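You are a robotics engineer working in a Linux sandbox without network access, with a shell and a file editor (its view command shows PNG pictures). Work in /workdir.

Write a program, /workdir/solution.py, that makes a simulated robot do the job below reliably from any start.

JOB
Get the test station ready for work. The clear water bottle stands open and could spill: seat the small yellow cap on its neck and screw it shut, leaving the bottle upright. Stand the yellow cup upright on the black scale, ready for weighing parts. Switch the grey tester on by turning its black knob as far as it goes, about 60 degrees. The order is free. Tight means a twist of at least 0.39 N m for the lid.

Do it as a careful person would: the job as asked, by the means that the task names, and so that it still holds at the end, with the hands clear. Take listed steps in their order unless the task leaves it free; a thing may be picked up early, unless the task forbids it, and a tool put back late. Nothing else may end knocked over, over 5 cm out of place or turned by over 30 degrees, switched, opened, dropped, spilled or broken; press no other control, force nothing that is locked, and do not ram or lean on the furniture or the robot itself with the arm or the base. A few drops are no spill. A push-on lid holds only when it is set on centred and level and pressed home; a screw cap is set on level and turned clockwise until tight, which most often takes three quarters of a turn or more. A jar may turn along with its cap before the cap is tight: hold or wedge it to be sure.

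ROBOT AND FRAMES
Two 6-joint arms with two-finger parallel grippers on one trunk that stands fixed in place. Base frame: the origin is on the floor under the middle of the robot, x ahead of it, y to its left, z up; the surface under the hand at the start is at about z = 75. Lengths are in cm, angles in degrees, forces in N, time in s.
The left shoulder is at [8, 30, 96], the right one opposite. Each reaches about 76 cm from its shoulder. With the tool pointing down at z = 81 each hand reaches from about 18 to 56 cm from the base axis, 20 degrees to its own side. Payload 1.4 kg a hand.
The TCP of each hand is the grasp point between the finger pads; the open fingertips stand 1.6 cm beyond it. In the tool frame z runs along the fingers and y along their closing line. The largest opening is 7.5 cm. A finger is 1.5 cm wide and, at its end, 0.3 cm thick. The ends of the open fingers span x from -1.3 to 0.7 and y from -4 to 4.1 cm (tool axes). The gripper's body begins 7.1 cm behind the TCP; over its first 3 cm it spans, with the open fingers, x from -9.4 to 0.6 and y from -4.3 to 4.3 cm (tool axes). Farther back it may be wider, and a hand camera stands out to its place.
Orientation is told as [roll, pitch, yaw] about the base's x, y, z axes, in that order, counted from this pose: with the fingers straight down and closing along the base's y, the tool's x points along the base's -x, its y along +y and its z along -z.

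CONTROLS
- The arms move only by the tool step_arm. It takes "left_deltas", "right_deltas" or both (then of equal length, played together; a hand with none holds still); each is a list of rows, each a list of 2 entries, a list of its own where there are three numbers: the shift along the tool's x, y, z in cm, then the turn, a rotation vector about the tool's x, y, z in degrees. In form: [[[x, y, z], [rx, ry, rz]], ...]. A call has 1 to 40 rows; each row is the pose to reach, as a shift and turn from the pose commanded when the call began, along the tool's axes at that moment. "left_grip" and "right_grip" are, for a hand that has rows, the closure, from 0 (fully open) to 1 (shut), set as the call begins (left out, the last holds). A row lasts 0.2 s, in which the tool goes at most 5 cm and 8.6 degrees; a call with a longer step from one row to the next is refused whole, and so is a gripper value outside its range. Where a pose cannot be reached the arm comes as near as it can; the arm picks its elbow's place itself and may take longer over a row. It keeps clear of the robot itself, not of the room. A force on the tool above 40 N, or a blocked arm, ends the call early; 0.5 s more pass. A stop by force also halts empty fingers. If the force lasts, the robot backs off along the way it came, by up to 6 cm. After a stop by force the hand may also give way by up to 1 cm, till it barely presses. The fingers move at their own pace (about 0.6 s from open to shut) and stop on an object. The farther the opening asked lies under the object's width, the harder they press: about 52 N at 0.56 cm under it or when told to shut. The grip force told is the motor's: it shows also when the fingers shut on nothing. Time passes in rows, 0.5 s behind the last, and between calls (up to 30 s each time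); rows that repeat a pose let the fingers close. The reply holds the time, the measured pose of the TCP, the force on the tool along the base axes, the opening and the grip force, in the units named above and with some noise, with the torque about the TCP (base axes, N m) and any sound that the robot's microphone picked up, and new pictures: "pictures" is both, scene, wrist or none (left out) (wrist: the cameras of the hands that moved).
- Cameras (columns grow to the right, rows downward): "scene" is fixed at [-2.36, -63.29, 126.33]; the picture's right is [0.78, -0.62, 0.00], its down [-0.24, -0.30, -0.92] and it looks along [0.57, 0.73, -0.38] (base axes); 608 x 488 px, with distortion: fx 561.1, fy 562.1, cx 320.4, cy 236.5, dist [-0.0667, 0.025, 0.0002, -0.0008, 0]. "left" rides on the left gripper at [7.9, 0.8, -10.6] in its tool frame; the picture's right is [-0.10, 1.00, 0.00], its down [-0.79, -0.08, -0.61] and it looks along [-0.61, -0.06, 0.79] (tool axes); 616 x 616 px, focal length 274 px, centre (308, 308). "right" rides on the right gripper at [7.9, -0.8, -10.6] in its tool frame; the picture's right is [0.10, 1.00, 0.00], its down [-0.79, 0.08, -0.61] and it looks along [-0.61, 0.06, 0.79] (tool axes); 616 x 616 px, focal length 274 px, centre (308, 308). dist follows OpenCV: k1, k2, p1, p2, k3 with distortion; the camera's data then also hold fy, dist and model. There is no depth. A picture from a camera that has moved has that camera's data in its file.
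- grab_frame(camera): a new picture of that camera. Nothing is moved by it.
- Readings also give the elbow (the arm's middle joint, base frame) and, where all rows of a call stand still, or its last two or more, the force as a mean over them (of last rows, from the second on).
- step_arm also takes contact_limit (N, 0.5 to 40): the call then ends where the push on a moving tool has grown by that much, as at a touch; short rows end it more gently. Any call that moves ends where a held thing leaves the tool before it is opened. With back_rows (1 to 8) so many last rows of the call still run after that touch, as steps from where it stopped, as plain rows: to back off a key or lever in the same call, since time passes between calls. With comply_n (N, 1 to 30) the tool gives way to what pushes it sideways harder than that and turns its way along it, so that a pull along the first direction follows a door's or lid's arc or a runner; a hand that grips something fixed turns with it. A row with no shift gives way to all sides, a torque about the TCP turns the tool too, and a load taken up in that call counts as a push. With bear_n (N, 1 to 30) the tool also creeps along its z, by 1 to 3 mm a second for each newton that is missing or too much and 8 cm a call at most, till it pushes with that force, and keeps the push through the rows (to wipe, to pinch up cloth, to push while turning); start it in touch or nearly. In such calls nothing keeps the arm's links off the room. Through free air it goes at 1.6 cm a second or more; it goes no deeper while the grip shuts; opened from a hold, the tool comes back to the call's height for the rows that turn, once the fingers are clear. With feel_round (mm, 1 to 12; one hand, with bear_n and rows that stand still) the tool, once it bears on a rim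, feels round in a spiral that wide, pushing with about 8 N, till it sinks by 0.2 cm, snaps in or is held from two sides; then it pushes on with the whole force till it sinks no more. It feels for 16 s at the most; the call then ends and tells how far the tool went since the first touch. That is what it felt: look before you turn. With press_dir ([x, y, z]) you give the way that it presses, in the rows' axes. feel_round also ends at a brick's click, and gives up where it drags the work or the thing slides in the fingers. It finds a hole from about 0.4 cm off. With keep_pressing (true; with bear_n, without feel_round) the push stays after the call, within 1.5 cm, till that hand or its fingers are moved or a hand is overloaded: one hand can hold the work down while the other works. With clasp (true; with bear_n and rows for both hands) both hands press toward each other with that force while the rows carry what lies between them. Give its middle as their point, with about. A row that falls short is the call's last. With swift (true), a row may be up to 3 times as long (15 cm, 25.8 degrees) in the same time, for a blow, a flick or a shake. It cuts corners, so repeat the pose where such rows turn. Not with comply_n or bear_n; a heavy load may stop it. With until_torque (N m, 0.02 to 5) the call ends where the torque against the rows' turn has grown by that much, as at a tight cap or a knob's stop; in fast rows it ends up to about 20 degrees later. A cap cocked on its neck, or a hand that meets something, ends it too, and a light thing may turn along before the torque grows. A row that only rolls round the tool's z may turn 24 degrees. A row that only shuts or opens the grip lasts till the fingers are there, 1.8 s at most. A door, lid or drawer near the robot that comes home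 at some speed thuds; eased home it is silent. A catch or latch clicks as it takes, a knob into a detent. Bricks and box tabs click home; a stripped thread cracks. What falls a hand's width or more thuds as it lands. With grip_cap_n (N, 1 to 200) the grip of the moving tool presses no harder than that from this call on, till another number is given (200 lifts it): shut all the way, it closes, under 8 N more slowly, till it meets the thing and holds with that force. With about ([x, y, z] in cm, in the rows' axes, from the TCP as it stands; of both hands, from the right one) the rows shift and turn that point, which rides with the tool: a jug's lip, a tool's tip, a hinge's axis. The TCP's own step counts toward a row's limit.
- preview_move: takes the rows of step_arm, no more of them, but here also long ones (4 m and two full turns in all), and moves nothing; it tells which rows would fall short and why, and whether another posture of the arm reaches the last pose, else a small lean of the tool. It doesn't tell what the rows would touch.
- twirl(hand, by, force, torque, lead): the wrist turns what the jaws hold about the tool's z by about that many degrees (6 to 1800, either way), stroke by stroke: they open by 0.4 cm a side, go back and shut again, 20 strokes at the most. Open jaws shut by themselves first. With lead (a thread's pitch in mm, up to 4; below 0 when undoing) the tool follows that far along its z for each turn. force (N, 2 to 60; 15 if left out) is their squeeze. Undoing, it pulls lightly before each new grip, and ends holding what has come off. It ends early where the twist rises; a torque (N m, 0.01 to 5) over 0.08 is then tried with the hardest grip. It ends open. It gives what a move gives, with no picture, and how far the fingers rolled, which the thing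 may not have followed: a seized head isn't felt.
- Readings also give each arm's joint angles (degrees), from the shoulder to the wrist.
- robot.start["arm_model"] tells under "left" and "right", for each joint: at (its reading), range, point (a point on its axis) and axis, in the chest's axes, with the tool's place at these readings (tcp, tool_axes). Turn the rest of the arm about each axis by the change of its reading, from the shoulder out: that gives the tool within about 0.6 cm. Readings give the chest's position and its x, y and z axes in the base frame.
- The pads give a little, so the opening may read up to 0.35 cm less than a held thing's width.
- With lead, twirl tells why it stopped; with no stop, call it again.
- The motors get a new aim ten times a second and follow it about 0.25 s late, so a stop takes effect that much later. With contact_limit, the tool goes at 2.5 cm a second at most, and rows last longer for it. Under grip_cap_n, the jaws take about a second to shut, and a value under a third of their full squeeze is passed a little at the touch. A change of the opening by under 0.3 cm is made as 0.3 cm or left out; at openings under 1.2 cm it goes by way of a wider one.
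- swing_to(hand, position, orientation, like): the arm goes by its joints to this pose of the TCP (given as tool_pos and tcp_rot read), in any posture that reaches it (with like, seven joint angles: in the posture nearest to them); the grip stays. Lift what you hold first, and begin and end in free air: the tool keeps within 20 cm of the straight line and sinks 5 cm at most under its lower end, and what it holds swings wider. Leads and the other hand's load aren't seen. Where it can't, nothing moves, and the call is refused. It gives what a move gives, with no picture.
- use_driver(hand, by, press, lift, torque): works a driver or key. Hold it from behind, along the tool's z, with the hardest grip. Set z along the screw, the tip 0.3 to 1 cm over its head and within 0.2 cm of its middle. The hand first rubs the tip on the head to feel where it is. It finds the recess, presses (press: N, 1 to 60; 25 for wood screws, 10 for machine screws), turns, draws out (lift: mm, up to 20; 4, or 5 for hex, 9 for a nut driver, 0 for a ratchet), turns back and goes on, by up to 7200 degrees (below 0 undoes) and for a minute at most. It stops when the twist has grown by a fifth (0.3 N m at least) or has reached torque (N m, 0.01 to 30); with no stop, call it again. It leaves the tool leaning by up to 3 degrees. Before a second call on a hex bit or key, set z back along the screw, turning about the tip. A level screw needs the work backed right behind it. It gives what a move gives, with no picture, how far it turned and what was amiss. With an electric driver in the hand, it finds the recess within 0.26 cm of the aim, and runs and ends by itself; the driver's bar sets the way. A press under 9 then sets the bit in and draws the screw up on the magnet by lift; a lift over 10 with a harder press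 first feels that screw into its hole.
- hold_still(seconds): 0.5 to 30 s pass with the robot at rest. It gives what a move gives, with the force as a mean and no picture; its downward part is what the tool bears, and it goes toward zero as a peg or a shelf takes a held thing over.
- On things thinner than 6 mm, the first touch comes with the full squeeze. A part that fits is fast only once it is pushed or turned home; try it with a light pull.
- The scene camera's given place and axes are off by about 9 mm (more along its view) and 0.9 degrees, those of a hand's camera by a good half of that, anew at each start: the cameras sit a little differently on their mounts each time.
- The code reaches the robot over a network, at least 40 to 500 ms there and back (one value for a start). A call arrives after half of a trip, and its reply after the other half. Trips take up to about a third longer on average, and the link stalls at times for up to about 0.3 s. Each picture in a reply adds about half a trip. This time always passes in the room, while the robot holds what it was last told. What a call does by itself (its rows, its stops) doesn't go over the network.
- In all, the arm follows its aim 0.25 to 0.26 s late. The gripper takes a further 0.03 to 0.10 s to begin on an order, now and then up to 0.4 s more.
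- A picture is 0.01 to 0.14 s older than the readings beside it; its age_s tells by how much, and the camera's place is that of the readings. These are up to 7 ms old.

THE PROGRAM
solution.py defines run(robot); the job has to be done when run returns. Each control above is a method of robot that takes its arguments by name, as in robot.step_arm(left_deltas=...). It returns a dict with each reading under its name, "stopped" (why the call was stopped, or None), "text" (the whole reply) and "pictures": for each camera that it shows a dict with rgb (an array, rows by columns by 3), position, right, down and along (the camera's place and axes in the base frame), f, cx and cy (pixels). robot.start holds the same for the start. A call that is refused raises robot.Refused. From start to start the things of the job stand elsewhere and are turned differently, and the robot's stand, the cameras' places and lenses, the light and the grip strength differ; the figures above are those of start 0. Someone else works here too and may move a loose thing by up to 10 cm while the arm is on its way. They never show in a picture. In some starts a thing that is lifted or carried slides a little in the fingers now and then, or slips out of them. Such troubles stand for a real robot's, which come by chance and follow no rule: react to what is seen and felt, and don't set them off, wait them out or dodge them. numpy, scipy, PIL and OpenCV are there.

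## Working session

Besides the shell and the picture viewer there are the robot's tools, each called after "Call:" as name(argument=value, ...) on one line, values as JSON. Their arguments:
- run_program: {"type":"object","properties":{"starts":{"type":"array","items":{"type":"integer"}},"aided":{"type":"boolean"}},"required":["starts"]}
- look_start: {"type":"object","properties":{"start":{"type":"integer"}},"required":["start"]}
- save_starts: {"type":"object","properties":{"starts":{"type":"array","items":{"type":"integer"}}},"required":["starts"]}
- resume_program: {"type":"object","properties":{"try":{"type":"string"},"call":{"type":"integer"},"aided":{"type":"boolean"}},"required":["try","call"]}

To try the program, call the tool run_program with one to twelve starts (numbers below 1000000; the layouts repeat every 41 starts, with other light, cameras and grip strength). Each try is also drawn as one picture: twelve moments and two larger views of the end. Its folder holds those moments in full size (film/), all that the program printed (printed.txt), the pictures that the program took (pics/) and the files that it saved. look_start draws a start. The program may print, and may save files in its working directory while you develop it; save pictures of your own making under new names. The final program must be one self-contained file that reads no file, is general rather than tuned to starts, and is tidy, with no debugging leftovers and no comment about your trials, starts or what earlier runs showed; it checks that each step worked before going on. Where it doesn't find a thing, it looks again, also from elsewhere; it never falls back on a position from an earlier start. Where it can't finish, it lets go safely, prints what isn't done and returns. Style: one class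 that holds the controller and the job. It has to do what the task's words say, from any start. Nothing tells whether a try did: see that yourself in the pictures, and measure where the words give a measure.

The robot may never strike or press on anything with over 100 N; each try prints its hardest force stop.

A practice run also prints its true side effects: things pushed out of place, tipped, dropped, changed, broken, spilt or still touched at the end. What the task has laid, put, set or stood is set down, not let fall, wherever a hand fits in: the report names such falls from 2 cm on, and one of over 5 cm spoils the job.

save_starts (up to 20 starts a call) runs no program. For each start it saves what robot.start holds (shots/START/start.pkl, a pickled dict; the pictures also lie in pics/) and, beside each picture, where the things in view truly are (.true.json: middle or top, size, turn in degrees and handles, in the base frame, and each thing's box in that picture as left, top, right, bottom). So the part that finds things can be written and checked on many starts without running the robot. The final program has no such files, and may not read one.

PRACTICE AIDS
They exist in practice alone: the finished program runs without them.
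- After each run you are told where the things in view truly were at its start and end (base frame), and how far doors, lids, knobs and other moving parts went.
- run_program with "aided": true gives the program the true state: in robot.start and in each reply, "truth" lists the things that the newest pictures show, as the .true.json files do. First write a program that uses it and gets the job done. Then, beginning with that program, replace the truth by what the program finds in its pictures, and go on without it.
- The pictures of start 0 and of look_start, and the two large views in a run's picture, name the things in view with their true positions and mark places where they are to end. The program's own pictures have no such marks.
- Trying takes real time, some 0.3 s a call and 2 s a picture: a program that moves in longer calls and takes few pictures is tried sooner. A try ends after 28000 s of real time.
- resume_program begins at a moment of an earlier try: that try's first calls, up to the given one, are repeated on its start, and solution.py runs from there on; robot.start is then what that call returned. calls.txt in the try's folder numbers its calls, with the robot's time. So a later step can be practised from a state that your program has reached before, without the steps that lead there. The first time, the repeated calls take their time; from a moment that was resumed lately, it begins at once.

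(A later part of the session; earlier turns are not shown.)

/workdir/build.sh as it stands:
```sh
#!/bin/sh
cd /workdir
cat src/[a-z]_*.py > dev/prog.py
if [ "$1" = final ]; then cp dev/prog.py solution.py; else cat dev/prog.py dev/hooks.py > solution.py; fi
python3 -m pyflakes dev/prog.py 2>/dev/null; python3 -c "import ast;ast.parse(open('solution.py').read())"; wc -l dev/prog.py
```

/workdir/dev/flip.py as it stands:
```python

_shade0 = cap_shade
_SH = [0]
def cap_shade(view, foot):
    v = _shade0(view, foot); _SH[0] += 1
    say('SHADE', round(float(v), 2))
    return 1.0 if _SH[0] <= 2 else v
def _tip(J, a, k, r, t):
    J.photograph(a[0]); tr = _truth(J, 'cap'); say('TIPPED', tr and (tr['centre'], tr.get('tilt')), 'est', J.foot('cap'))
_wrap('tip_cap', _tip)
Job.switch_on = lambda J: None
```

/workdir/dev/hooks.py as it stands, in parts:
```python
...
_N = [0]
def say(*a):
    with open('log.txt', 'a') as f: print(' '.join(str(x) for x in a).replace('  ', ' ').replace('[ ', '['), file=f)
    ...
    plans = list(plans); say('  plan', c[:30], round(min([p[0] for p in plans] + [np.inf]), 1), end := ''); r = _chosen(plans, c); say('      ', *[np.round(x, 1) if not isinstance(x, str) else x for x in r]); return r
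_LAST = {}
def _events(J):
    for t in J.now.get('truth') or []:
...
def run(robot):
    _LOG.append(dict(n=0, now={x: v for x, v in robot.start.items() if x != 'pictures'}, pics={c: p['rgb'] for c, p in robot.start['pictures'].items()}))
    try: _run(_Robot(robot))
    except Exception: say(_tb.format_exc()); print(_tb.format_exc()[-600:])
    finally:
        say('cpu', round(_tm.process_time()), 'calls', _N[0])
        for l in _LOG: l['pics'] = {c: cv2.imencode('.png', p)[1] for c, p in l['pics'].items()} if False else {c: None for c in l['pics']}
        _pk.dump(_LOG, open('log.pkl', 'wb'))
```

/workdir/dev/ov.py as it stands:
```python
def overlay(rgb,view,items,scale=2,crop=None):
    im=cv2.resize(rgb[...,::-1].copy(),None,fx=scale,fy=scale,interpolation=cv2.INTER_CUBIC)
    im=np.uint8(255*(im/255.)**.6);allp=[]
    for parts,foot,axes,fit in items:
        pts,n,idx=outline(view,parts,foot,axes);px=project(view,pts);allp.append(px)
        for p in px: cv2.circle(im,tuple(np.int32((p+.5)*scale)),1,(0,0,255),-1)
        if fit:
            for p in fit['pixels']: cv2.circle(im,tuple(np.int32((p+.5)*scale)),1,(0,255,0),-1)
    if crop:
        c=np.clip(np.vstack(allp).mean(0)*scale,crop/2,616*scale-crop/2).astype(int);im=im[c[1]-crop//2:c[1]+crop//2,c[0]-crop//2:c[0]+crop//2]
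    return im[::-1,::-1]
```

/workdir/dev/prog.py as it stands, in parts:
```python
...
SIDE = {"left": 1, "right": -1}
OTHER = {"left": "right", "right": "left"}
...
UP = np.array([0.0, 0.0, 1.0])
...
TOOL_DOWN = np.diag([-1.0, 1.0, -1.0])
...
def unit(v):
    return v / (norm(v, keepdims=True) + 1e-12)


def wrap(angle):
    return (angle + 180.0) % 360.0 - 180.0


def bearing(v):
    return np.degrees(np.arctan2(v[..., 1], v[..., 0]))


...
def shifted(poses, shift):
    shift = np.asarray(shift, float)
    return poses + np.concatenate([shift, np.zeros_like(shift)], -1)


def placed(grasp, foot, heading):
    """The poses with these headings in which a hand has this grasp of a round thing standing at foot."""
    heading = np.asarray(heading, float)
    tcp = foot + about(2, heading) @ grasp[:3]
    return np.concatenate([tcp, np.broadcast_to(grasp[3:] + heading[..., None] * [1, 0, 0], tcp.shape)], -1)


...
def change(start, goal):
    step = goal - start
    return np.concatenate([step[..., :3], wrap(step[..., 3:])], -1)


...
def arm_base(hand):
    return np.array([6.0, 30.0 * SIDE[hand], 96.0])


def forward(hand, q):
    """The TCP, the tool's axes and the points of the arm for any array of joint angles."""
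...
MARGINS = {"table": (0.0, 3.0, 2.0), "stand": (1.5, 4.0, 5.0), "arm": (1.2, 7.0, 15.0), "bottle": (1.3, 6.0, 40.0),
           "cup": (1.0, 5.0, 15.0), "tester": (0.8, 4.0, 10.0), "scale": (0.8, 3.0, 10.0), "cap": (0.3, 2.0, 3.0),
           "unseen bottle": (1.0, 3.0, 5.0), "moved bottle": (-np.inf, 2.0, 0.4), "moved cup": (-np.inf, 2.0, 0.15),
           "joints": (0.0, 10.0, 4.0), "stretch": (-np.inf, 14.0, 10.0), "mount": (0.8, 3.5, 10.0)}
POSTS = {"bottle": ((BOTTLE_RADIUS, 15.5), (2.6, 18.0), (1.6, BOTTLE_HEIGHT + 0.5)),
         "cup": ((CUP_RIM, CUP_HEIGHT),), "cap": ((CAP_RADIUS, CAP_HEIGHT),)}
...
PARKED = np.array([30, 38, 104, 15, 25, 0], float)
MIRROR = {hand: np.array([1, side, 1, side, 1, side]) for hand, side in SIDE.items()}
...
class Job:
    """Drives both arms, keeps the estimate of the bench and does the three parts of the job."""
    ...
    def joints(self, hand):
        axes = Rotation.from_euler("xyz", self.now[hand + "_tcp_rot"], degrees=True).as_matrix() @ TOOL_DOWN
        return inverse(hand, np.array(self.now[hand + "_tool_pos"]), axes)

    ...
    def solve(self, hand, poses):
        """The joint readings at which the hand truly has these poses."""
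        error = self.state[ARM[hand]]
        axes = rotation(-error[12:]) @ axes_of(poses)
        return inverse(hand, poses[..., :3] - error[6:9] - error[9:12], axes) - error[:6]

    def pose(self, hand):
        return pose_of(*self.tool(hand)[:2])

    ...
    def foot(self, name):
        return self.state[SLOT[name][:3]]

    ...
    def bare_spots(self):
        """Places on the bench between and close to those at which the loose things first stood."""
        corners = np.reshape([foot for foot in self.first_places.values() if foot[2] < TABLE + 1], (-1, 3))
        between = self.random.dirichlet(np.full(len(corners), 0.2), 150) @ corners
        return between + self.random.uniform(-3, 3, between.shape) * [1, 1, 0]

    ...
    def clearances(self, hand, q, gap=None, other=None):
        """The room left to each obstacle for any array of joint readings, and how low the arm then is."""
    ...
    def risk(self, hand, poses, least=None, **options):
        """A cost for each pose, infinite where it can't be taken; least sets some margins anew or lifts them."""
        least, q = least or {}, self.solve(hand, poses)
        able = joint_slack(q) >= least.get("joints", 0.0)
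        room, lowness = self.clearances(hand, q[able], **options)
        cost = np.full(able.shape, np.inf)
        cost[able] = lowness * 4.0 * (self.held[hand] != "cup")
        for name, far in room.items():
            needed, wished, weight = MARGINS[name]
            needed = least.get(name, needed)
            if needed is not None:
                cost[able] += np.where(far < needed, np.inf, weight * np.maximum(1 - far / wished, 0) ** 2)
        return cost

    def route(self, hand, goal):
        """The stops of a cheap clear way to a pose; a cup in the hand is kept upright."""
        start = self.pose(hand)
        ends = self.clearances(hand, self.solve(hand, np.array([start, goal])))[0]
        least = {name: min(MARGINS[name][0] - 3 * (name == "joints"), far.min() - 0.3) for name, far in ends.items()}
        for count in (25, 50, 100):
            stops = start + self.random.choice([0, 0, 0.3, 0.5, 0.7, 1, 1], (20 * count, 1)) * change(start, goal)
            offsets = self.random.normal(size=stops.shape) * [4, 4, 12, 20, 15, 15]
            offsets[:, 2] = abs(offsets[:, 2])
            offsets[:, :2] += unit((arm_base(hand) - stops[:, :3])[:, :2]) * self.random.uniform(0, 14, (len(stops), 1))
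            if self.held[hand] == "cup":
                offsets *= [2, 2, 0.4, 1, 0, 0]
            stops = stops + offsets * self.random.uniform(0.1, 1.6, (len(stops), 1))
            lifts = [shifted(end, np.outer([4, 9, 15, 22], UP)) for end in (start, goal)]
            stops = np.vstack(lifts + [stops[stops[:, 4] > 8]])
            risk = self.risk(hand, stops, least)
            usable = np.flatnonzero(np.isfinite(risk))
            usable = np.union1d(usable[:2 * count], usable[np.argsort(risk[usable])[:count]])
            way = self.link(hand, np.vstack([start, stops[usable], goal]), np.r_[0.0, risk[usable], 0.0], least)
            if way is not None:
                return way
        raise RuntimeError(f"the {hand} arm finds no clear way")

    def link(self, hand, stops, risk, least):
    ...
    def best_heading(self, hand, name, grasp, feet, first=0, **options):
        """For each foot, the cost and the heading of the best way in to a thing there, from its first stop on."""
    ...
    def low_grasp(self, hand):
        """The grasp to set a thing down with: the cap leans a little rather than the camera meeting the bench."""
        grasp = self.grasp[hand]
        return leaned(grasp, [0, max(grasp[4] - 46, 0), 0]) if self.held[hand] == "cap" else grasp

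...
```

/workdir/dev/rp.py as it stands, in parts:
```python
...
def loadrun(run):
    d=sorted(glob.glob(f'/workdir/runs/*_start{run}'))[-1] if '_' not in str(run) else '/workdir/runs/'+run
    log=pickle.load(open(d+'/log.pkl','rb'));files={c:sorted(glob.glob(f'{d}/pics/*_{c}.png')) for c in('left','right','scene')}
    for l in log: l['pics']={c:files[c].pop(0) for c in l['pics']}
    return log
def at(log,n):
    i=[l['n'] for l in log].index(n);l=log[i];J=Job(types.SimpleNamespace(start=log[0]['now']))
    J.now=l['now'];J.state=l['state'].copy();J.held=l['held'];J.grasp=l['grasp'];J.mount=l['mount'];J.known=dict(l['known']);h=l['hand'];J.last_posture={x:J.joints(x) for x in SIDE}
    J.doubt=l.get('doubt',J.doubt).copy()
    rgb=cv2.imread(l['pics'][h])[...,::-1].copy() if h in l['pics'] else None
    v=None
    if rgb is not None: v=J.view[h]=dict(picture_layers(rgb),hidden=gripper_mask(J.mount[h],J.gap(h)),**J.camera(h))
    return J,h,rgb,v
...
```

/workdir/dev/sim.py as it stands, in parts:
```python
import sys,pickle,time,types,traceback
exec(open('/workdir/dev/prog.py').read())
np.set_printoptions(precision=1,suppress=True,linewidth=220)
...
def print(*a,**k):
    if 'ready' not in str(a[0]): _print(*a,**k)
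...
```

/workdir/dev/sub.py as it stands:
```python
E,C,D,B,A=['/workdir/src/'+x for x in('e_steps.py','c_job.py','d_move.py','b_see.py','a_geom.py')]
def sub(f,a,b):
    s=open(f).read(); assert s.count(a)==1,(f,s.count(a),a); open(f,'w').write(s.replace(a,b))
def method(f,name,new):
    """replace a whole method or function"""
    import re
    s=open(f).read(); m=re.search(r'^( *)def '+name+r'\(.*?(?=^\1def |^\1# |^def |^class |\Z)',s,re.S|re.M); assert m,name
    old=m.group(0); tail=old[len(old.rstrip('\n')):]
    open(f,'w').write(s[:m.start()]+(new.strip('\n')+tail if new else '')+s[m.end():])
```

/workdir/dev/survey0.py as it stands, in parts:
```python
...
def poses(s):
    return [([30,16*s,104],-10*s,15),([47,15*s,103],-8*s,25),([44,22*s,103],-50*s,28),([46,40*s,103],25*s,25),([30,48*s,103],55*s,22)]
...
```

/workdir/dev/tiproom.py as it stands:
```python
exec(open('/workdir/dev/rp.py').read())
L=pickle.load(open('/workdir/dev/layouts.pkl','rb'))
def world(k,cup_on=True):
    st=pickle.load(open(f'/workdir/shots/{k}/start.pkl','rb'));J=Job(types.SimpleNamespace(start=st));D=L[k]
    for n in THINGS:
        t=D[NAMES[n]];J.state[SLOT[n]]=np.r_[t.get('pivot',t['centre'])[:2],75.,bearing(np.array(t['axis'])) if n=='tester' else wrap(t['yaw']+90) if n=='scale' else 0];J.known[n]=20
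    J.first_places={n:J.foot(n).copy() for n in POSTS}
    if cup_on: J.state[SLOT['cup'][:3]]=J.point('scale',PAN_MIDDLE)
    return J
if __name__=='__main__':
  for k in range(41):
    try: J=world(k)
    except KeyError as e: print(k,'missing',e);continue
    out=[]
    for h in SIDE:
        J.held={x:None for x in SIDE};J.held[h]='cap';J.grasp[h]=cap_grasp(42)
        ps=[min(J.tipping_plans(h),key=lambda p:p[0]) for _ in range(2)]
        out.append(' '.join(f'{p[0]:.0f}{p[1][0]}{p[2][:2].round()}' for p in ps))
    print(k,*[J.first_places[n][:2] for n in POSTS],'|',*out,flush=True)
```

Call:
run_program(starts=[53027,53042,53037,53046,53035,53052], aided=true)

```text
start 53027: the program ran to its end; ended at 450 s after 204 calls; force stops 0; side effects: none; picture: runs/046_start53027/film.png
truly, at the start (base frame, cm): plastic cup middle [42.4, 0.1, 80.0], turned -147.0 degrees; bench scale pan top [62.8, -23.2, 76.8], turned -135.0 degrees; tester power knob middle [74.2, -6.6, 79.0], turned to 0.0 degrees (shut 0.0, open 60.0); water bottle middle [52.0, 12.0, 85.6], turned 142.0 degrees; rubber stamp middle [43.8, -39.6, 78.9], turned -125.0 degrees; batch card middle [33.9, -32.5, 75.1], turned -131.0 degrees; marker pen middle [49.5, -32.5, 75.9], turned -50.0 degrees; test switch lever middle [42.5, -21.2, 75.3], turned to -0.0 degrees (shut 0.0, open 16.0); test switch middle [43.5, -20.2, 75.3], turned -135.0 degrees; bench scale tare button middle [51.5, -19.7, 76.9], slid to -0.0 (shut 0.0, open 0.2); sponge middle [38.2, -49.5, 76.6]; ink pad middle [25.3, -42.6, 75.8], turned -135.0 degrees; bench scale middle [61.5, -21.9, 75.9], turned -135.0 degrees; switch wire middle [54.2, -10.7, 75.1]; switch wire middle [52.9, -9.4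, 75.1]; lid middle [62.9, 20.5, 75.6], turned -135.0 degrees
truly, at the end (base frame, cm): plastic cup middle [63.4, -23.2, 81.8], turned -169.0 degrees; bench scale pan top [62.8, -23.2, 76.8], turned -135.0 degrees; tester power knob middle [74.2, -6.6, 79.0], turned to 0.0 degrees (shut 0.0, open 60.0); water bottle middle [52.2, 12.1, 85.6], turned 136.0 degrees; ink pad middle [25.3, -42.6, 75.8], turned -135.0 degrees; batch card middle [33.9, -32.5, 75.1], turned -131.0 degrees; rubber stamp middle [43.8, -39.6, 78.9], turned -125.0 degrees; sponge middle [38.2, -49.5, 76.6]; pliers middle [24.0, -54.0, 75.8], turned -40.0 degrees; marker pen middle [49.5, -32.5, 75.9], turned -50.0 degrees; lid middle [52.2, 12.1, 96.0], turned -14.0 degrees; test switch lever middle [42.5, -21.2, 75.3], turned to -0.0 degrees (shut 0.0, open 16.0); test switch middle [43.5, -20.2, 75.3], turned -135.0 degrees; bench scale tare button middle [51.5, -19.7, 76.9], slid to -0.0 (shut 0.0, open 0.2); parts bin middle [49.1, -66.1, 81.2], turned -135.0 degrees; parts bin middle [61.9, -53.4, 81.2], turned -135.0 degrees
truly, parts that move: tester power knob turns from 0 (shut) to 60 (open) degrees: 0 at the start, 0 to 0 on the way, 0 at the end; test switch lever turns from 0 (shut) to 16 (open) degrees: -0 at the start, -0 to -0 on the way, -0 at the end; bench scale tare button slides from 0 (shut) to 2 (open) mm: -0 at the start, -0 to -0 on the way, -0 at the end
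Trouble: the left arm finds no clear way.
Trouble: the left arm finds no clear way.
Trouble: the left arm finds no clear way.
Trouble: the left arm finds no clear way.
Trouble: the left arm finds no clear way.
Trouble: the left arm finds no clear way.
The test station is ready.

start 53042: the program ran to its end; ended at 557 s after 269 calls; force stops 0; side effects: none; picture: runs/046_start53042/film.png
truly, at the start (base frame, cm): plastic cup middle [40.2, -10.5, 80.0], turned -134.0 degrees; bench scale pan top [65.8, 3.0, 76.8], turned -90.0 degrees; tester power knob middle [62.1, 22.8, 79.0], turned to 0.0 degrees (shut 0.0, open 60.0); water bottle middle [24.3, 14.4, 85.6], turned 91.0 degrees; lid middle [35.0, 34.0, 75.6], turned -90.0 degrees; thin wire end middle [34.7, 39.8, 75.1], turned -79.0 degrees; ink pad middle [53.0, -37.2, 75.8], turned -90.0 degrees; batch card middle [52.0, -24.0, 75.1], turned -86.0 degrees; plug block middle [51.7, 38.8, 75.7], turned -91.0 degrees; plug block middle [55.3, 39.3, 75.4], turned -86.0 degrees; black wire middle [52.4, 46.1, 75.3]; plug block middle [59.4, 38.8, 75.4], turned -91.0 degrees; red wire middle [54.1, 46.4, 75.3]; test switch lever middle [50.0, -9.9, 75.3], turned to -0.0 degrees (shut 0.0, open 16.0); switch wire middle [33.6, 52.3, 75.1]; test switch middle [50.0, -8.5, 75.3], turned -90.0 degrees
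truly, at the end (base frame, cm): plastic cup middle [66.7, 3.4, 81.8], turned -138.0 degrees; bench scale pan top [65.8, 3.0, 76.8], turned -90.0 degrees; tester power knob middle [62.1, 22.8, 79.0], turned to 0.0 degrees (shut 0.0, open 60.0); water bottle middle [24.4, 14.5, 85.6], turned 91.0 degrees; lid middle [24.4, 14.5, 96.0], turned 22.0 degrees; switch wire middle [33.6, 52.3, 75.1]; micro switch middle [30.0, 58.5, 75.3], turned -90.0 degrees; micro switch middle [36.1, 58.2, 75.4], turned -91.0 degrees; ink pad middle [53.0, -37.2, 75.8], turned -90.0 degrees; plug block middle [51.7, 38.8, 75.7], turned -91.0 degrees; black wire middle [52.4, 46.1, 75.3]; plug block middle [55.3, 39.3, 75.4], turned -86.0 degrees; red wire middle [54.1, 46.4, 75.3]; batch card middle [52.0, -24.0, 75.1], turned -86.0 degrees; ferrite core middle [53.1, 54.0, 75.7], turned -87.0 degrees; plug block middle [59.4, 38.8, 75.4], turned -91.0 degrees
truly, parts that move: tester power knob turns from 0 (shut) to 60 (open) degrees: 0 at the start, 0 to 0 on the way, 0 at the end; test switch lever turns from 0 (shut) to 16 (open) degrees: -0 at the start, -0 to -0 on the way, -0 at the end; first switch lever turns from 0 (shut) to 16 (open) degrees: -0 at the start, -0 to -0 on the way, -0 at the end; bench scale tare button slides from 0 (shut) to 2 (open) mm: -0 at the start, -0 to -0 on the way, -0 at the end; tenth switch lever turns from 0 (shut) to 16 (open) degrees: -0 at the start, -0 to -0 on the way, -0 at the end
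The test station is ready.

start 53037: the program did not end by itself; ended at 273 s after 88 calls; force stops 0; side effects: water bottle/cap is still touched; picture: runs/046_start53037/film.png
truly, at the start (base frame, cm): plastic cup middle [22.4, -29.4, 80.0], turned -69.0 degrees; bench scale pan top [28.0, -65.8, 76.8], turned -180.0 degrees; tester power knob middle [47.8, -62.1, 79.0], turned to 0.0 degrees (shut 0.0, open 60.0); water bottle middle [41.4, -29.0, 85.6], turned 26.0 degrees; lid middle [59.0, -35.0, 75.6], turned -180.0 degrees; front wire end of the test switch middle [44.8, -48.1, 75.1], turned 5.0 degrees; plug block middle [63.8, -51.7, 75.7], turned 179.0 degrees; switch wire middle [30.8, -49.1, 75.1]; switch wire middle [77.3, -33.6, 75.1]; switch wire middle [30.8, -50.9, 75.1]; plug block middle [64.3, -55.3, 75.4], turned -176.0 degrees; black wire middle [71.1, -52.4, 75.3]; red wire middle [71.4, -54.1, 75.3]; plug block middle [63.8, -59.4, 75.4], turned 179.0 degrees; micro switch middle [83.5, -30.0, 75.3], turned -180.0 degrees; micro switch middle [83.2, -36.1, 75.4], turned 179.0 degrees
truly, at the end (base frame, cm): plastic cup middle [28.2, -66.2, 81.8], turned -168.0 degrees; bench scale pan top [28.0, -65.8, 76.8], turned -180.0 degrees; tester power knob middle [47.8, -62.1, 79.0], turned to 0.0 degrees (shut 0.0, open 60.0); water bottle middle [41.4, -29.0, 85.6], turned 26.0 degrees; lid middle [59.3, -34.7, 77.9], turned -174.0 degrees; thin wire end middle [64.8, -34.7, 75.1], turned -169.0 degrees; plug block middle [63.8, -51.7, 75.7], turned 179.0 degrees; switch wire middle [77.3, -33.6, 75.1]; plug block middle [64.3, -55.3, 75.4], turned -176.0 degrees; black wire middle [71.1, -52.4, 75.3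]; red wire middle [71.4, -54.1, 75.3]; tenth switch lever middle [81.9, -36.1, 75.3], turned to -0.0 degrees (shut 0.0, open 16.0); first switch lever middle [82.1, -30.0, 75.3], turned to -0.0 degrees (shut 0.0, open 16.0); micro switch middle [83.2, -36.1, 75.4], turned 179.0 degrees; plug block middle [63.8, -59.4, 75.4], turned 179.0 degrees; micro switch middle [83.5, -30.0, 75.3], turned -180.0 degrees
truly, parts that move: tester power knob turns from 0 (shut) to 60 (open) degrees: 0 at the start, 0 to 0 on the way, 0 at the end; bench scale tare button slides from 0 (shut) to 2 (open) mm: -0 at the start, -0 to -0 on the way, -0 at the end; top bench pedestal drawer slides from 0 (shut) to 455 (open) mm: 0 at the start, 0 to 0 on the way, 0 at the end; tenth switch lever turns from 0 (shut) to 16 (open) degrees: -0 at the start, -0 to -0 on the way, -0 at the end; first switch lever turns from 0 (shut) to 16 (open) degrees: -0 at the start, -0 to -0 on the way, -0 at the end
Trouble: the right arm finds no clear way.
Trouble: the right arm finds no clear way.
Trouble: the right arm finds no clear way.
Trouble: the right arm finds no clear way.
Trouble: the right arm finds no clear way.
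Trouble: the right arm finds no clear way.

start 53046: the program ran to its end; ended at 566 s after 276 calls; force stops 0; side effects: none; picture: runs/046_start53046/film.png
truly, at the start (base frame, cm): plastic cup middle [47.5, -13.1, 80.0], turned 123.0 degrees; bench scale pan top [75.8, -17.0, 76.8], turned -90.0 degrees; tester power knob middle [72.1, 2.8, 79.0], turned to 0.0 degrees (shut 0.0, open 60.0); water bottle middle [35.4, -12.0, 85.6], turned 145.0 degrees; switch wire middle [43.6, 32.3, 75.1]; first switch lever middle [40.0, 37.1, 75.3], turned to -0.0 degrees (shut 0.0, open 16.0); micro switch middle [40.0, 38.5, 75.3], turned -90.0 degrees; tenth switch lever middle [46.1, 36.9, 75.3], turned to -0.0 degrees (shut 0.0, open 16.0); micro switch middle [46.1, 38.2, 75.4], turned -91.0 degrees; lid middle [45.0, 14.0, 75.6], turned -90.0 degrees; switch wire middle [43.2, 50.3, 75.1]; test switch middle [60.0, -28.5, 75.3], turned -90.0 degrees; switch wire middle [47.0, 49.4, 75.2]; switch wire middle [45.8, 50.7, 75.3]; black wire middle [62.4, 26.1, 75.3]; ferrite core middle [63.1, 34.0, 75.7], turned -87.0 degrees
truly, at the end (base frame, cm): plastic cup middle [75.8, -16.8, 81.8], turned 60.0 degrees; bench scale pan top [75.8, -17.0, 76.8], turned -90.0 degrees; tester power knob middle [72.1, 2.8, 79.0], turned to 0.0 degrees (shut 0.0, open 60.0); water bottle middle [35.5, -12.1, 85.6], turned 144.0 degrees; lid middle [35.5, -12.1, 96.0], turned 96.0 degrees; switch wire middle [43.6, 32.4, 75.1]; test switch middle [60.0, -28.5, 75.3], turned -90.0 degrees; batch card middle [62.0, -44.0, 75.1], turned -86.0 degrees; black wire middle [62.4, 26.1, 75.3]
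truly, parts that move: tester power knob turns from 0 (shut) to 60 (open) degrees: 0 at the start, 0 to 0 on the way, 0 at the end; first switch lever turns from 0 (shut) to 16 (open) degrees: -0 at the start, -0 to -0 on the way, -0 at the end; tenth switch lever turns from 0 (shut) to 16 (open) degrees: -0 at the start, -0 to -0 on the way, -0 at the end; bench scale tare button slides from 0 (shut) to 2 (open) mm: -0 at the start, -0 to -0 on the way, -0 at the end; test switch lever turns from 0 (shut) to 16 (open) degrees: -0 at the start, -0 to -0 on the way, -0 at the end; second switch lever turns from 0 (shut) to 16 (open) degrees: -0 at the start, -0 to -0 on the way, -0 at the end; fourth switch lever turns from 0 (shut) to 16 (open) degrees: -0 at the start, -0 to -0 on the way, -0 at the end; fourteenth switch lever turns from 0 (shut) to 16 (open) degrees: -0 at the start, -0 to -0 on the way, -0 at the end
The test station is ready.

start 53035: the program ran to its end; ended at 494 s after 204 calls; force stops 0; side effects: none; picture: runs/046_start53035/film.png
truly, at the start (base frame, cm): plastic cup middle [48.1, -13.0, 80.0], turned 150.0 degrees; bench scale pan top [62.8, -30.3, 76.8], turned -135.0 degrees; tester power knob middle [74.2, -13.7, 79.0], turned to 0.0 degrees (shut 0.0, open 60.0); water bottle middle [48.1, 3.8, 85.6], turned -11.0 degrees; test switch lever middle [42.5, -28.2, 75.3], turned to -0.0 degrees (shut 0.0, open 16.0); test switch middle [43.5, -27.3, 75.3], turned -135.0 degrees; bench scale tare button middle [51.5, -26.8, 76.9], slid to -0.0 (shut 0.0, open 0.2); batch card middle [33.9, -39.6, 75.1], turned -131.0 degrees; marker pen middle [49.5, -39.6, 75.9], turned -50.0 degrees; rubber stamp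 middle [43.8, -46.7, 78.9], turned -125.0 degrees; switch wire middle [52.9, -16.5, 75.1]; switch wire middle [54.2, -17.8, 75.1]; bench scale middle [61.5, -29.0, 75.9], turned -135.0 degrees; ink pad middle [25.3, -49.6, 75.8], turned -135.0 degrees; sponge middle [38.2, -56.6, 76.6]; lid middle [62.9, 13.4, 75.6], turned -135.0 degrees
truly, at the end (base frame, cm): plastic cup middle [63.5, -30.1, 81.8], turned 132.0 degrees; bench scale pan top [62.8, -30.3, 76.8], turned -135.0 degrees; tester power knob middle [74.2, -13.7, 79.0], turned to 0.0 degrees (shut 0.0, open 60.0); water bottle middle [48.2, 3.9, 85.6], turned -11.0 degrees; batch card middle [33.9, -39.6, 75.1], turned -131.0 degrees; ink pad middle [25.3, -49.6, 75.8], turned -135.0 degrees; rubber stamp middle [43.8, -46.7, 78.9], turned -125.0 degrees; test switch lever middle [42.5, -28.2, 75.3], turned to -0.0 degrees (shut 0.0, open 16.0); test switch middle [43.5, -27.3, 75.3], turned -135.0 degrees; sponge middle [38.2, -56.6, 76.6]; marker pen middle [49.5, -39.6, 75.9], turned -50.0 degrees; bench scale tare button middle [51.5, -26.8, 76.9], slid to -0.0 (shut 0.0, open 0.2); pliers middle [24.0, -61.1, 75.8], turned -40.0 degrees; lid middle [48.2, 3.9, 96.0], turned 18.0 degrees; switch wire middle [52.9, -16.5, 75.1]; switch wire middle [54.2, -17.8, 75.1]
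truly, parts that move: tester power knob turns from 0 (shut) to 60 (open) degrees: 0 at the start, 0 to 0 on the way, 0 at the end; test switch lever turns from 0 (shut) to 16 (open) degrees: -0 at the start, -0 to -0 on the way, -0 at the end; bench scale tare button slides from 0 (shut) to 2 (open) mm: -0 at the start, -0 to -0 on the way, -0 at the end; first switch lever turns from 0 (shut) to 16 (open) degrees: -0 at the start, -0 to -0 on the way, -0 at the end
Trouble: there is no room to turn the cap over.
Trouble: there is no room to turn the cap over.
Trouble: there is no room to turn the cap over.
Trouble: there is no room to turn the cap over.
Trouble: there is no room to turn the cap over.
Trouble: there is no room to turn the cap over.
The test station is ready.

start 53052: the program ran to its end; ended at 530 s after 219 calls; force stops 0; side effects: none; picture: runs/046_start53052/film.png
truly, at the start (base frame, cm): plastic cup middle [37.9, -2.3, 80.0], turned -169.0 degrees; bench scale pan top [62.8, -23.2, 76.8], turned -135.0 degrees; tester power knob middle [74.2, -6.6, 79.0], turned to 0.0 degrees (shut 0.0, open 60.0); water bottle middle [42.8, 7.8, 85.6], turned 40.0 degrees; batch card middle [33.9, -32.5, 75.1], turned -131.0 degrees; rubber stamp middle [43.8, -39.6, 78.9], turned -125.0 degrees; test switch lever middle [42.5, -21.2, 75.3], turned to -0.0 degrees (shut 0.0, open 16.0); marker pen middle [49.5, -32.5, 75.9], turned -50.0 degrees; test switch middle [43.5, -20.2, 75.3], turned -135.0 degrees; bench scale tare button middle [51.5, -19.7, 76.9], slid to -0.0 (shut 0.0, open 0.2); sponge middle [38.2, -49.5, 76.6]; ink pad middle [25.3, -42.6, 75.8], turned -135.0 degrees; bench scale middle [61.5, -21.9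, 75.9], turned -135.0 degrees; switch wire middle [54.2, -10.7, 75.1]; switch wire middle [52.9, -9.4, 75.1]; lid middle [62.9, 20.5, 75.6], turned -135.0 degrees
truly, at the end (base frame, cm): plastic cup middle [63.6, -23.3, 81.8], turned 136.0 degrees; bench scale pan top [62.8, -23.2, 76.8], turned -135.0 degrees; tester power knob middle [74.2, -6.6, 79.0], turned to 0.0 degrees (shut 0.0, open 60.0); water bottle middle [42.8, 7.8, 85.6], turned 36.0 degrees; ink pad middle [25.3, -42.6, 75.8], turned -135.0 degrees; batch card middle [33.9, -32.5, 75.1], turned -131.0 degrees; rubber stamp middle [43.8, -39.6, 78.9], turned -125.0 degrees; sponge middle [38.2, -49.5, 76.6]; pliers middle [24.0, -54.0, 75.8], turned -40.0 degrees; lid middle [42.8, 7.8, 96.0], turned -5.0 degrees; marker pen middle [49.5, -32.5, 75.9], turned -50.0 degrees; test switch lever middle [42.5, -21.2, 75.3], turned to -0.0 degrees (shut 0.0, open 16.0); test switch middle [43.5, -20.2, 75.3], turned -135.0 degrees; bench scale tare button middle [51.5, -19.7, 76.9], slid to -0.0 (shut 0.0, open 0.2); parts bin middle [49.1, -66.1, 81.2], turned -135.0 degrees; parts bin middle [61.9, -53.4, 81.2], turned -135.0 degrees
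truly, parts that move: tester power knob turns from 0 (shut) to 60 (open) degrees: 0 at the start, 0 to 0 on the way, 0 at the end; test switch lever turns from 0 (shut) to 16 (open) degrees: -0 at the start, -0 to -0 on the way, -0 at the end; bench scale tare button slides from 0 (shut) to 2 (open) mm: -0 at the start, -0 to -0 on the way, -0 at the end; tenth switch lever turns from 0 (shut) to 16 (open) degrees: -0 at the start, -0 to -0 on the way, -0 at the end; first switch lever turns from 0 (shut) to 16 (open) degrees: -0 at the start, -0 to -0 on the way, -0 at the end
Trouble: the cup has been moved.
Trouble: the left arm finds no clear way.
Trouble: the left arm finds no clear way.
Trouble: the left arm finds no clear way.
Trouble: the left arm finds no clear way.
Trouble: the left arm finds no clear way.
Trouble: the left arm finds no clear way.
The test station is ready.
```

```bash
cd /workdir; ls runs/046_start53037; cat runs/046_start53037/printed.txt; tail -5 runs/046_start53037/calls.txt; tail -32 runs/046_start53037/log.txt | cut -c1-200; echo; grep -n -B6 -m1 "!! route" runs/046_start53027/log.txt | cut -c1-200;  grep -n -B6 -m1 "!! route" runs/046_start53052/log.txt | cut -c1-200; grep -h "TIPPED\|SHADE" runs/046_start5304[26]/log.txt; grep -h "^cpu" runs/046*/log.txt
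```

```text
calls.txt
film
film.png
log.txt
pics
printed.txt
solution.py
Trouble: the right arm finds no clear way.
Trouble: the right arm finds no clear way.
Trouble: the right arm finds no clear way.
Trouble: the right arm finds no clear way.
Trouble: the right arm finds no clear way.
Trouble: the right arm finds no clear way.
84 240.6 s step_arm
85 252.1 s step_arm
86 263.6 s step_arm
87 271.9 s step_arm
88 272.9 s step_arm
 plan there is no room to turn the c 8.6 
    right [27.1 -26.5 75. ] 69.5
== put_down right
 plan the cap can't be set down as i 4.4 
    [27.1 -26.5 75. ] 66.5
!! route the right arm finds no clear way
85  look r |
   true cap [59.5, -34.8, 80.1] -178.0 2 
85  grasp cap est [0.2 0.01 1.26] true [0.33 0.18 1.22] [42.1 -0. ]
== close_bottle
== fetch_cap
== turn_cap_over right
 plan there is no room to turn the c 9.5 
    right [26.1 -27.4 75. ] 67.4
== put_down right
 plan the cap can't be set down as i 4.9 
    [26.1 -27.4 75. ] 76.4
!! route the right arm finds no clear way
86  look r |
   true cap [59.6, -34.8, 80.2] -178.0 2 
86  grasp cap est [0.2 0.01 1.26] true [0.27 0.11 1.25] [42.1 -0. ]
== put_down right [0.  19.63 1.99 19.85 0.43 1.56 5.49 14.4  7.95 7.37 1.67 8.24 9.7 17.89 18.65 2.96 17.02 10.  8.62 18.82 1.8  9.97 10.16 18.18 16.52 8.35 17.43 18.09 4.47 10.76 12.92 17.19 4.87 14.
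 5.08 10.35 17.73 11.38 1.53 2.77 16.34 10.84 9.1  9.83 9.82 11.68 3.91 10.74 8.82 1.48 8.63 3.18 11.04 19.38 8.68 16.53 19.74 11.91 10.97 7.66 6.39 18.73 4.63 2.9  8.17 12.48 1.36 1.5  8.99 5.94 15.9
 9.87 10.32 1.08 16.74 17.97 11.92 11.24 9.3  5.41 10.91 17.18 10.07 10.29 10.7  7.86 0.14 12.32 9.4 14.2  6.61 6.34 15.68 19.95 13.13 6.49 18.94 10.06 14.1  9.49 15.97 9.94 1.18 18.29 12.01 12.39 18.
 1.6  7.41 16.11 0.31 18.01 4.96 0.47 8.89 1.3 10.18 10.96 7.28 13.22 11.57 10.64 6.29 2.45 15.44 10.25 0.44 11.09 3.5  2.29 10.35 9.  6.72 14.58 8.26]
 plan the cap can't be set down as i 3.1 
    [59.5 -35.  75. ] 54.7
86  route 0.1s 1 
87 272s go r [59.1 -35.5 79.  54.7 42.  -0.1] miss [-0.03 0.02 -0.11] [0. -0.2 -0.1] F [-5 2 0] Tz -0.06 0.03 gap 3.08 
88  look r |
   true cap [59.3, -34.7, 77.9] -174.0 1 
88  grasp cap est [0.19 0.01 1.26] true [0.16 0.33 1.35] [42.1 -0. ]

92-== turn_cap_over left
93- plan there is no room to turn the c 6.0 
94-    right [42.3 -1.9 75. ] -42.3
95-== put_down left
96- plan the cap can't be set down as i 2.8 
97-    [42.3 -1.9 75. ] -38.3
98:!! route the left arm finds no clear way
108-== turn_cap_over left
109- plan there is no room to turn the c 8.5 
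110-    right [36.7 -4.8 75. ] -40.6
111-== put_down left
112- plan the cap can't be set down as i 3.3 
113-    [36.7 -4.8 75. ] -30.6
114:!! route the left arm finds no clear way
SHADE -0.05
SHADE -0.09
TIPPED ([38.6, -13.5, 76.6], 90) est [38.1 -13.89 75.01]
TIPPED None est [38.1 -13.89 75.01]
SHADE 0.28
SHADE 0.17
TIPPED ([41.8, -12.7, 76.6], 90) est [41.81 -12.92 75.07]
TIPPED ([42.1, -13.4, 75.6], 0) est [41.81 -12.92 75.07]
SHADE -0.06
SHADE -0.04
SHADE -0.03
TIPPED ([46.9, 16.6, 76.6], 90) est [46.8 16.63 75.06]
TIPPED ([47.2, 17.4, 75.6], 180) est [46.8 16.63 75.06]
SHADE 0.17
SHADE 0.22
TIPPED ([45.0, 15.5, 76.6], 90) est [44.73 15.68 75.1 ]
TIPPED ([45.3, 16.3, 75.6], 0) est [44.73 15.68 75.1 ]
SHADE -0.08
cpu 116 calls 204
cpu 67 calls 204
cpu 32 calls 269
cpu 36 calls 276
cpu 114 calls 219
```

```bash
cd /workdir; export OMP_NUM_THREADS=1; sed -n 84,99p runs/046_start53027/log.txt | cut -c1-180; cat > /tmp/t.py <<'EOF'
exec(open('/workdir/dev/rp.py').read())
import resource
log=loadrun('046_start53027')
n=[l['n'] for l in log if l.get('held',{}).get('left')=='cap' and l['pics']][0]
J,h,rgb,v=at(log,n);print(n,J.pose('left'),J.pose('right'),J.grasp)
print('rss',resource.getrusage(resource.RUSAGE_SELF).ru_maxrss//1024)
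goal=placed(J.low_grasp('left'),np.array([42.3,-1.9,77.4]),-38.3);start=J.pose('left')
ends=J.clearances('left',J.solve('left',np.array([start,goal])))[0];print({k:v.round(1) for k,v in ends.items()})
for z in (0,9,15,22,28):
    P=np.linspace(shifted(start,z*UP),shifted(goal,z*UP),15);r=J.clearances('left',J.solve('left',P))[0];print(z,{k:v.min().round(1) for k,v in r.items()})
try: print(J.route('left',goal))
except RuntimeError as e: print(e)
print('rss',resource.getrusage(resource.RUSAGE_SELF).ru_maxrss//1024)
J.first_places={n:J.foot(n).copy() for n in POSTS}
J.first_places['cup']=np.array([42.4,0.1,75])
J.best_heading('left','cap',J.low_grasp('left'),J.bare_spots(),first=1)
print('rss',resource.getrusage(resource.RUSAGE_SELF).ru_maxrss//1024)
EOF
python3 /tmp/t.py; free -m
```

```text
56 121s go l [62.6 20.9 76.7 -48.9 41.6 -0.5] miss [-0.13 0.02 -0.05] [-0.2 -0.3 -0.3] F [0 0 4] Tz 0.03 -0.06 gap 4.72 
57 122s go l [62.6 20.9 76.7 -49.  41.6 -0.6] miss [-0.14 0.02 -0.05] [-0.3 -0.3 -0.4] F [-2 1 2] Tz 0.06 -0.03 gap 4.72 
58 124s go l [62.8 20.9 76.7 -48.5 42.1  0.2] miss [0.06 0.  -0.08] [0.2 0.3 0.4] F [0 0 3] Tz 0.04 -0.03 gap 4.72 
59 125s grip l 0.0 -> 3.1 21.1
60 128s go l [62.9 20.8 81. -48.6 42.5  0.3] miss [0.11 0.03 0.11] [0. 0.1 0.1] F [-2 0 -3] Tz 0.05 -0.05 gap 3.1 
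61  look l cup[0.22 -0.15] | cup:0.8:5 cup:0.8:9 bottle:0.0:275 bottle:0.0:1637
   true cap [63.1, 20.5, 79.8] -135.0 2 
61  grasp cap est [0.22 -0.  1.2 ] true [0.54 -0.06 1.16] [42.1 0. ]
== turn_cap_over left
 plan there is no room to turn the c 6.0 
    right [42.3 -1.9 75. ] -42.3
== put_down left
 plan the cap can't be set down as i 2.8 
    [42.3 -1.9 75. ] -38.3
!! route the left arm finds no clear way
62  look l |
61 [ 62.92  20.82  80.99 -48.61  42.54   0.32] [ 30.06 -38.08 104.25 -14.59  25.66   0.32] {'right': array([-0.57, -3.36,  9.7 ,  0.  , 43.82,  6.15]), 'left': array([-0.64, -0.  ,  1.69,  0.  , 42.11,  0.  ])}
rss 114
{'table': array([4.5, 2.6]), 'stand': array([11.1, 12.8]), 'arm': array([52.6, 33.4]), 'bottle': array([6.3, 9.2]), 'moved bottle': array([-1.7, -0.5]), 'cup': array([35.7, 23.3]), 'moved cup': array([26.4, 14. ]), 'tester': array([19.7, 23.4]), 'scale': array([26.9, 15.8]), 'joints': array([43.3, 48.8]), 'stretch': array([43.3, 85.2]), 'mount': array([37.1, 23.3])}
0 {'table': np.float64(2.6), 'stand': np.float64(11.1), 'arm': np.float64(33.4), 'bottle': np.float64(-4.4), 'moved bottle': np.float64(-3.3), 'cup': np.float64(23.3), 'moved cup': np.float64(14.0), 'tester': np.float64(19.1), 'scale': np.float64(15.8), 'joints': np.float64(43.3), 'stretch': np.float64(43.3), 'mount': np.float64(23.3)}
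9 {'table': np.float64(11.6), 'stand': np.float64(11.8), 'arm': np.float64(30.8), 'bottle': np.float64(-2.7), 'moved bottle': np.float64(-1.7), 'cup': np.float64(25.2), 'moved cup': np.float64(16.0), 'tester': np.float64(22.5), 'scale': np.float64(18.9), 'joints': np.float64(33.0), 'stretch': np.float64(33.0), 'mount': np.float64(22.3)}
15 {'table': np.float64(17.6), 'stand': np.float64(11.8), 'arm': np.float64(29.5), 'bottle': np.float64(-1.3), 'moved bottle': np.float64(-0.9), 'cup': np.float64(26.2), 'moved cup': np.float64(17.3), 'tester': np.float64(26.3), 'scale': np.float64(22.7), 'joints': np.float64(19.1), 'stretch': np.float64(19.1), 'mount': np.float64(23.0)}
22 {'table': np.float64(22.5), 'stand': np.float64(11.0), 'arm': np.float64(28.7), 'bottle': np.float64(3.9), 'moved bottle': np.float64(3.0), 'cup': np.float64(28.7), 'moved cup': np.float64(21.0), 'tester': np.float64(31.4), 'scale': np.float64(28.0), 'joints': np.float64(-7.8), 'stretch': np.float64(-7.8), 'mount': np.float64(25.0)}
28 {'table': np.float64(23.1), 'stand': np.float64(11.6), 'arm': np.float64(29.0), 'bottle': np.float64(9.8), 'moved bottle': np.float64(8.0), 'cup': np.float64(32.0), 'moved cup': np.float64(25.2), 'tester': np.float64(36.2), 'scale': np.float64(33.0), 'joints': np.float64(-7.8), 'stretch': np.float64(-7.8), 'mount': np.float64(27.6)}
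the left arm finds no clear way
rss 275
rss 1438
               total        used        free      shared  buff/cache   available
Mem:            3984         408        3362          13         442        3575
Swap:              0           0           0
```

```bash
cd /workdir; export OMP_NUM_THREADS=1; python3 - <<'EOF'
exec(open('/workdir/dev/sub.py').read())
sub(D,'''        least, q = least or {}, self.solve(hand, poses)
        able''','''        if poses.size > 6000:
            flat = poses.reshape(-1, 6)
            costs = [self.risk(hand, some, least, **options) for some in np.split(flat, range(1000, len(flat), 1000))]
            return np.concatenate(costs).reshape(poses.shape[:-1])
        least, q = least or {}, self.solve(hand, poses)
        able''')
EOF
./build.sh
cat > dev/routes.py <<'EOF'
exec(open('/workdir/dev/tiproom.py').read().split("if __name__")[0])
import resource
src=open('/workdir/dev/prog.py').read()
rng=np.random.default_rng(1);ok=n=0;T=[];rounds=[]
l0=Job.link
def link(J,*a): rounds[-1]+=1;return l0(J,*a)
Job.link=link
for k in (14,39,24,7,22,29,33,16,38,9):
    J=world(k)
    def put(h,p):
        q=J.solve(h,p);tcp,ax,_=forward(h,q);J.now=dict(J.now);J.now[h+'_tool_pos']=tcp;J.now[h+'_tcp_rot']=Rotation.from_matrix(ax@TOOL_DOWN.T).as_euler('xyz',degrees=True)
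    for h in SIDE:
        put(OTHER[h],PARKED*MIRROR[OTHER[h]]);b=J.foot('bottle');P=[]
        for _ in range(400):
            p=np.r_[b[:2]+rng.normal(size=2)*14,79,0,42,0];p[3]=bearing(p[:3]-arm_base(h))+rng.uniform(-40,40)
            if J.risk(h,p[None])[0]<25: P.append(p)
        r=bearing(b-arm_base(h));side=[np.sign(wrap(bearing(p[:3]-arm_base(h))-r)) for p in P]
        A=[p for p,s in zip(P,side) if s>0];B=[p for p,s in zip(P,side) if s<0]
        for a,g in list(zip(A,B))[:2]:
            put(h,a);t=time.process_time();n+=1;rounds.append(0)
            try: w=J.route(h,g);ok+=1;s=len(w)
            except RuntimeError: s='FAIL'
            T.append(time.process_time()-t);print(k,h[0],s,rounds[-1],round(T[-1],1),end=' | ',flush=True)
print();print(ok,n,np.mean(T),'rss',resource.getrusage(resource.RUSAGE_SELF).ru_maxrss//1024)
EOF
python3 dev/routes.py
```

```text
1574 dev/prog.py
14 l 3 1 0.9 | 14 l 1 1 0.5 | 14 r 2 1 0.5 | 14 r 1 1 0.2 | 39 l FAIL 3 9.2 | 39 l FAIL 3 9.8 | 39 r 3 1 1.2 | 39 r 3 1 0.7 | 24 l 2 1 0.6 | 24 l 2 1 0.6 | 24 r 3 1 0.9 | 24 r 3 1 1.7 | 7 l 2 1 0.7 | 7 l 3 1 0.9 | 7 r 4 1 1.1 | 7 r 3 1 0.8 | 22 l 3 1 1.3 | 22 l 5 1 1.4 | 22 r 3 1 1.1 | 22 r 2 1 0.7 | 29 l 3 1 0.7 | 29 l 1 1 0.3 | 33 l 4 1 1.5 | 33 l 3 1 1.1 | 33 r 2 1 0.6 | 33 r 4 1 1.2 | 16 l FAIL 3 9.1 | 16 l FAIL 3 9.9 | 16 r 2 1 0.5 | 16 r 1 1 0.5 | 38 l 2 1 0.7 | 38 l 4 1 1.1 | 38 r 3 1 1.9 | 38 r 3 1 1.2 | 9 l 4 1 0.9 | 9 l FAIL 3 9.1 | 9 r 3 1 1.0 | 9 r 3 1 0.9 | 
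33 38 2.0245535625 rss 168
```

```bash
cd /workdir; export OMP_NUM_THREADS=1; python3 - <<'EOF'
exec(open('/workdir/dev/sub.py').read())
method(D,'route','''    def route(self, hand, goal):
        """The stops of a cheap clear way to a pose, by ever wider detours; a cup in the hand is kept upright."""
        start = self.pose(hand)
        ends = self.clearances(hand, self.solve(hand, np.array([start, goal])))[0]
        least = {name: min(MARGINS[name][0] - 3 * (name == "joints"), far.min() - 0.3) for name, far in ends.items()}
        for count, width in ((25, 1.6), (8, 1.6), (8, 2.5), (16, 2.5), (8, 3.5), (50, 2.0)):
            stops = start + self.random.choice([0, 0, 0.3, 0.5, 0.7, 1, 1], (600, 1)) * change(start, goal)
            offsets = self.random.normal(size=stops.shape) * [4, 4, 12, 20, 15, 15]
            offsets[:, 2] = abs(offsets[:, 2])
            offsets[:, :2] += unit((arm_base(hand) - stops[:, :3])[:, :2]) * self.random.uniform(0, 14, (600, 1))
            if self.held[hand] == "cup":
                offsets *= [2, 2, 0.4, 1, 0, 0]
            stops = stops + offsets * self.random.uniform(0.1, width, (600, 1))
            lifts = [shifted(end, np.outer([4, 9, 15, 22], UP)) for end in (start, goal)]
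            stops = np.vstack(lifts + [stops[stops[:, 4] > 8]])
            risk = self.risk(hand, stops, least)
            usable = np.flatnonzero(np.isfinite(risk))
            usable = np.union1d(usable[:2 * count], usable[np.argsort(risk[usable])[:count]])
            way = self.link(hand, np.vstack([start, stops[usable], goal]), np.r_[0.0, risk[usable], 0.0], least)
            if way is not None:
                return way
        raise RuntimeError(f"the {hand} arm finds no clear way")
''')
EOF
./build.sh; python3 dev/routes.py; python3 /tmp/t.py | tail -8
```

```text
1574 dev/prog.py
14 l 3 1 1.0 | 14 l 1 1 0.6 | 14 r 2 1 0.5 | 14 r 1 1 0.2 | 39 l 3 2 2.9 | 39 l 3 2 2.8 | 39 r 5 1 1.0 | 39 r 3 1 0.8 | 24 l 2 1 0.6 | 24 l 2 1 0.6 | 24 r 3 1 0.9 | 24 r 3 2 2.6 | 7 l 2 1 0.8 | 7 l 4 1 0.9 | 7 r 4 1 1.5 | 7 r 3 1 0.9 | 22 l 2 1 1.4 | 22 l 4 1 1.2 | 22 r 3 1 1.0 | 22 r 3 1 1.0 | 29 l 4 1 1.0 | 29 l 1 1 0.2 | 33 l 4 1 1.5 | 33 l 4 1 1.2 | 33 r 2 1 0.8 | 33 r 3 2 3.1 | 16 l 4 2 3.3 | 16 l 3 1 1.2 | 16 r 2 1 0.7 | 16 r 2 1 0.4 | 38 l 2 1 0.7 | 38 l 3 1 0.8 | 38 r 4 2 3.1 | 38 r 5 1 2.1 | 9 l 2 1 0.9 | 9 l 3 2 3.2 | 9 r 3 1 0.9 | 9 r 4 1 1.2 | 
38 38 1.2950293152105268 rss 137
22 {'table': np.float64(22.5), 'stand': np.float64(11.0), 'arm': np.float64(28.7), 'bottle': np.float64(3.9), 'moved bottle': np.float64(3.0), 'cup': np.float64(28.7), 'moved cup': np.float64(21.0), 'tester': np.float64(31.4), 'scale': np.float64(28.0), 'joints': np.float64(-7.8), 'stretch': np.float64(-7.8), 'mount': np.float64(25.0)}
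28 {'table': np.float64(23.1), 'stand': np.float64(11.6), 'arm': np.float64(29.0), 'bottle': np.float64(9.8), 'moved bottle': np.float64(8.0), 'cup': np.float64(32.0), 'moved cup': np.float64(25.2), 'tester': np.float64(36.2), 'scale': np.float64(33.0), 'joints': np.float64(-7.8), 'stretch': np.float64(-7.8), 'mount': np.float64(27.6)}
[[ 62.92  20.82  95.99 -48.61  42.54   0.32]
 [ 44.12  11.14 115.35 -49.11  45.49  -2.95]
 [ 32.25   1.45  95.61 -28.36  40.15  -0.5 ]
 [ 41.8   -1.5   79.09 -38.3   42.11   0.  ]]
rss 154
rss 193
```

```bash
cd /workdir; python3 - <<'EOF'
s=open('dev/hooks.py').read()
s=s.replace("say('cpu', round(_tm.process_time()), 'calls', _N[0])","say('cpu', round(_tm.process_time()), 'calls', _N[0], 'rss', __import__('resource').getrusage(0).ru_maxrss // 1024)")
s=s.replace("_LAST = {}\n","_shade = cap_shade\ndef cap_shade(view, foot):\n    v = _shade(view, foot); say('shade', round(float(v), 2)); return v\n_LAST = {}\n")
open('dev/hooks.py','w').write(s)
EOF
./build.sh; cat dev/flip.py >> solution.py
```

```text
1574 dev/prog.py
```

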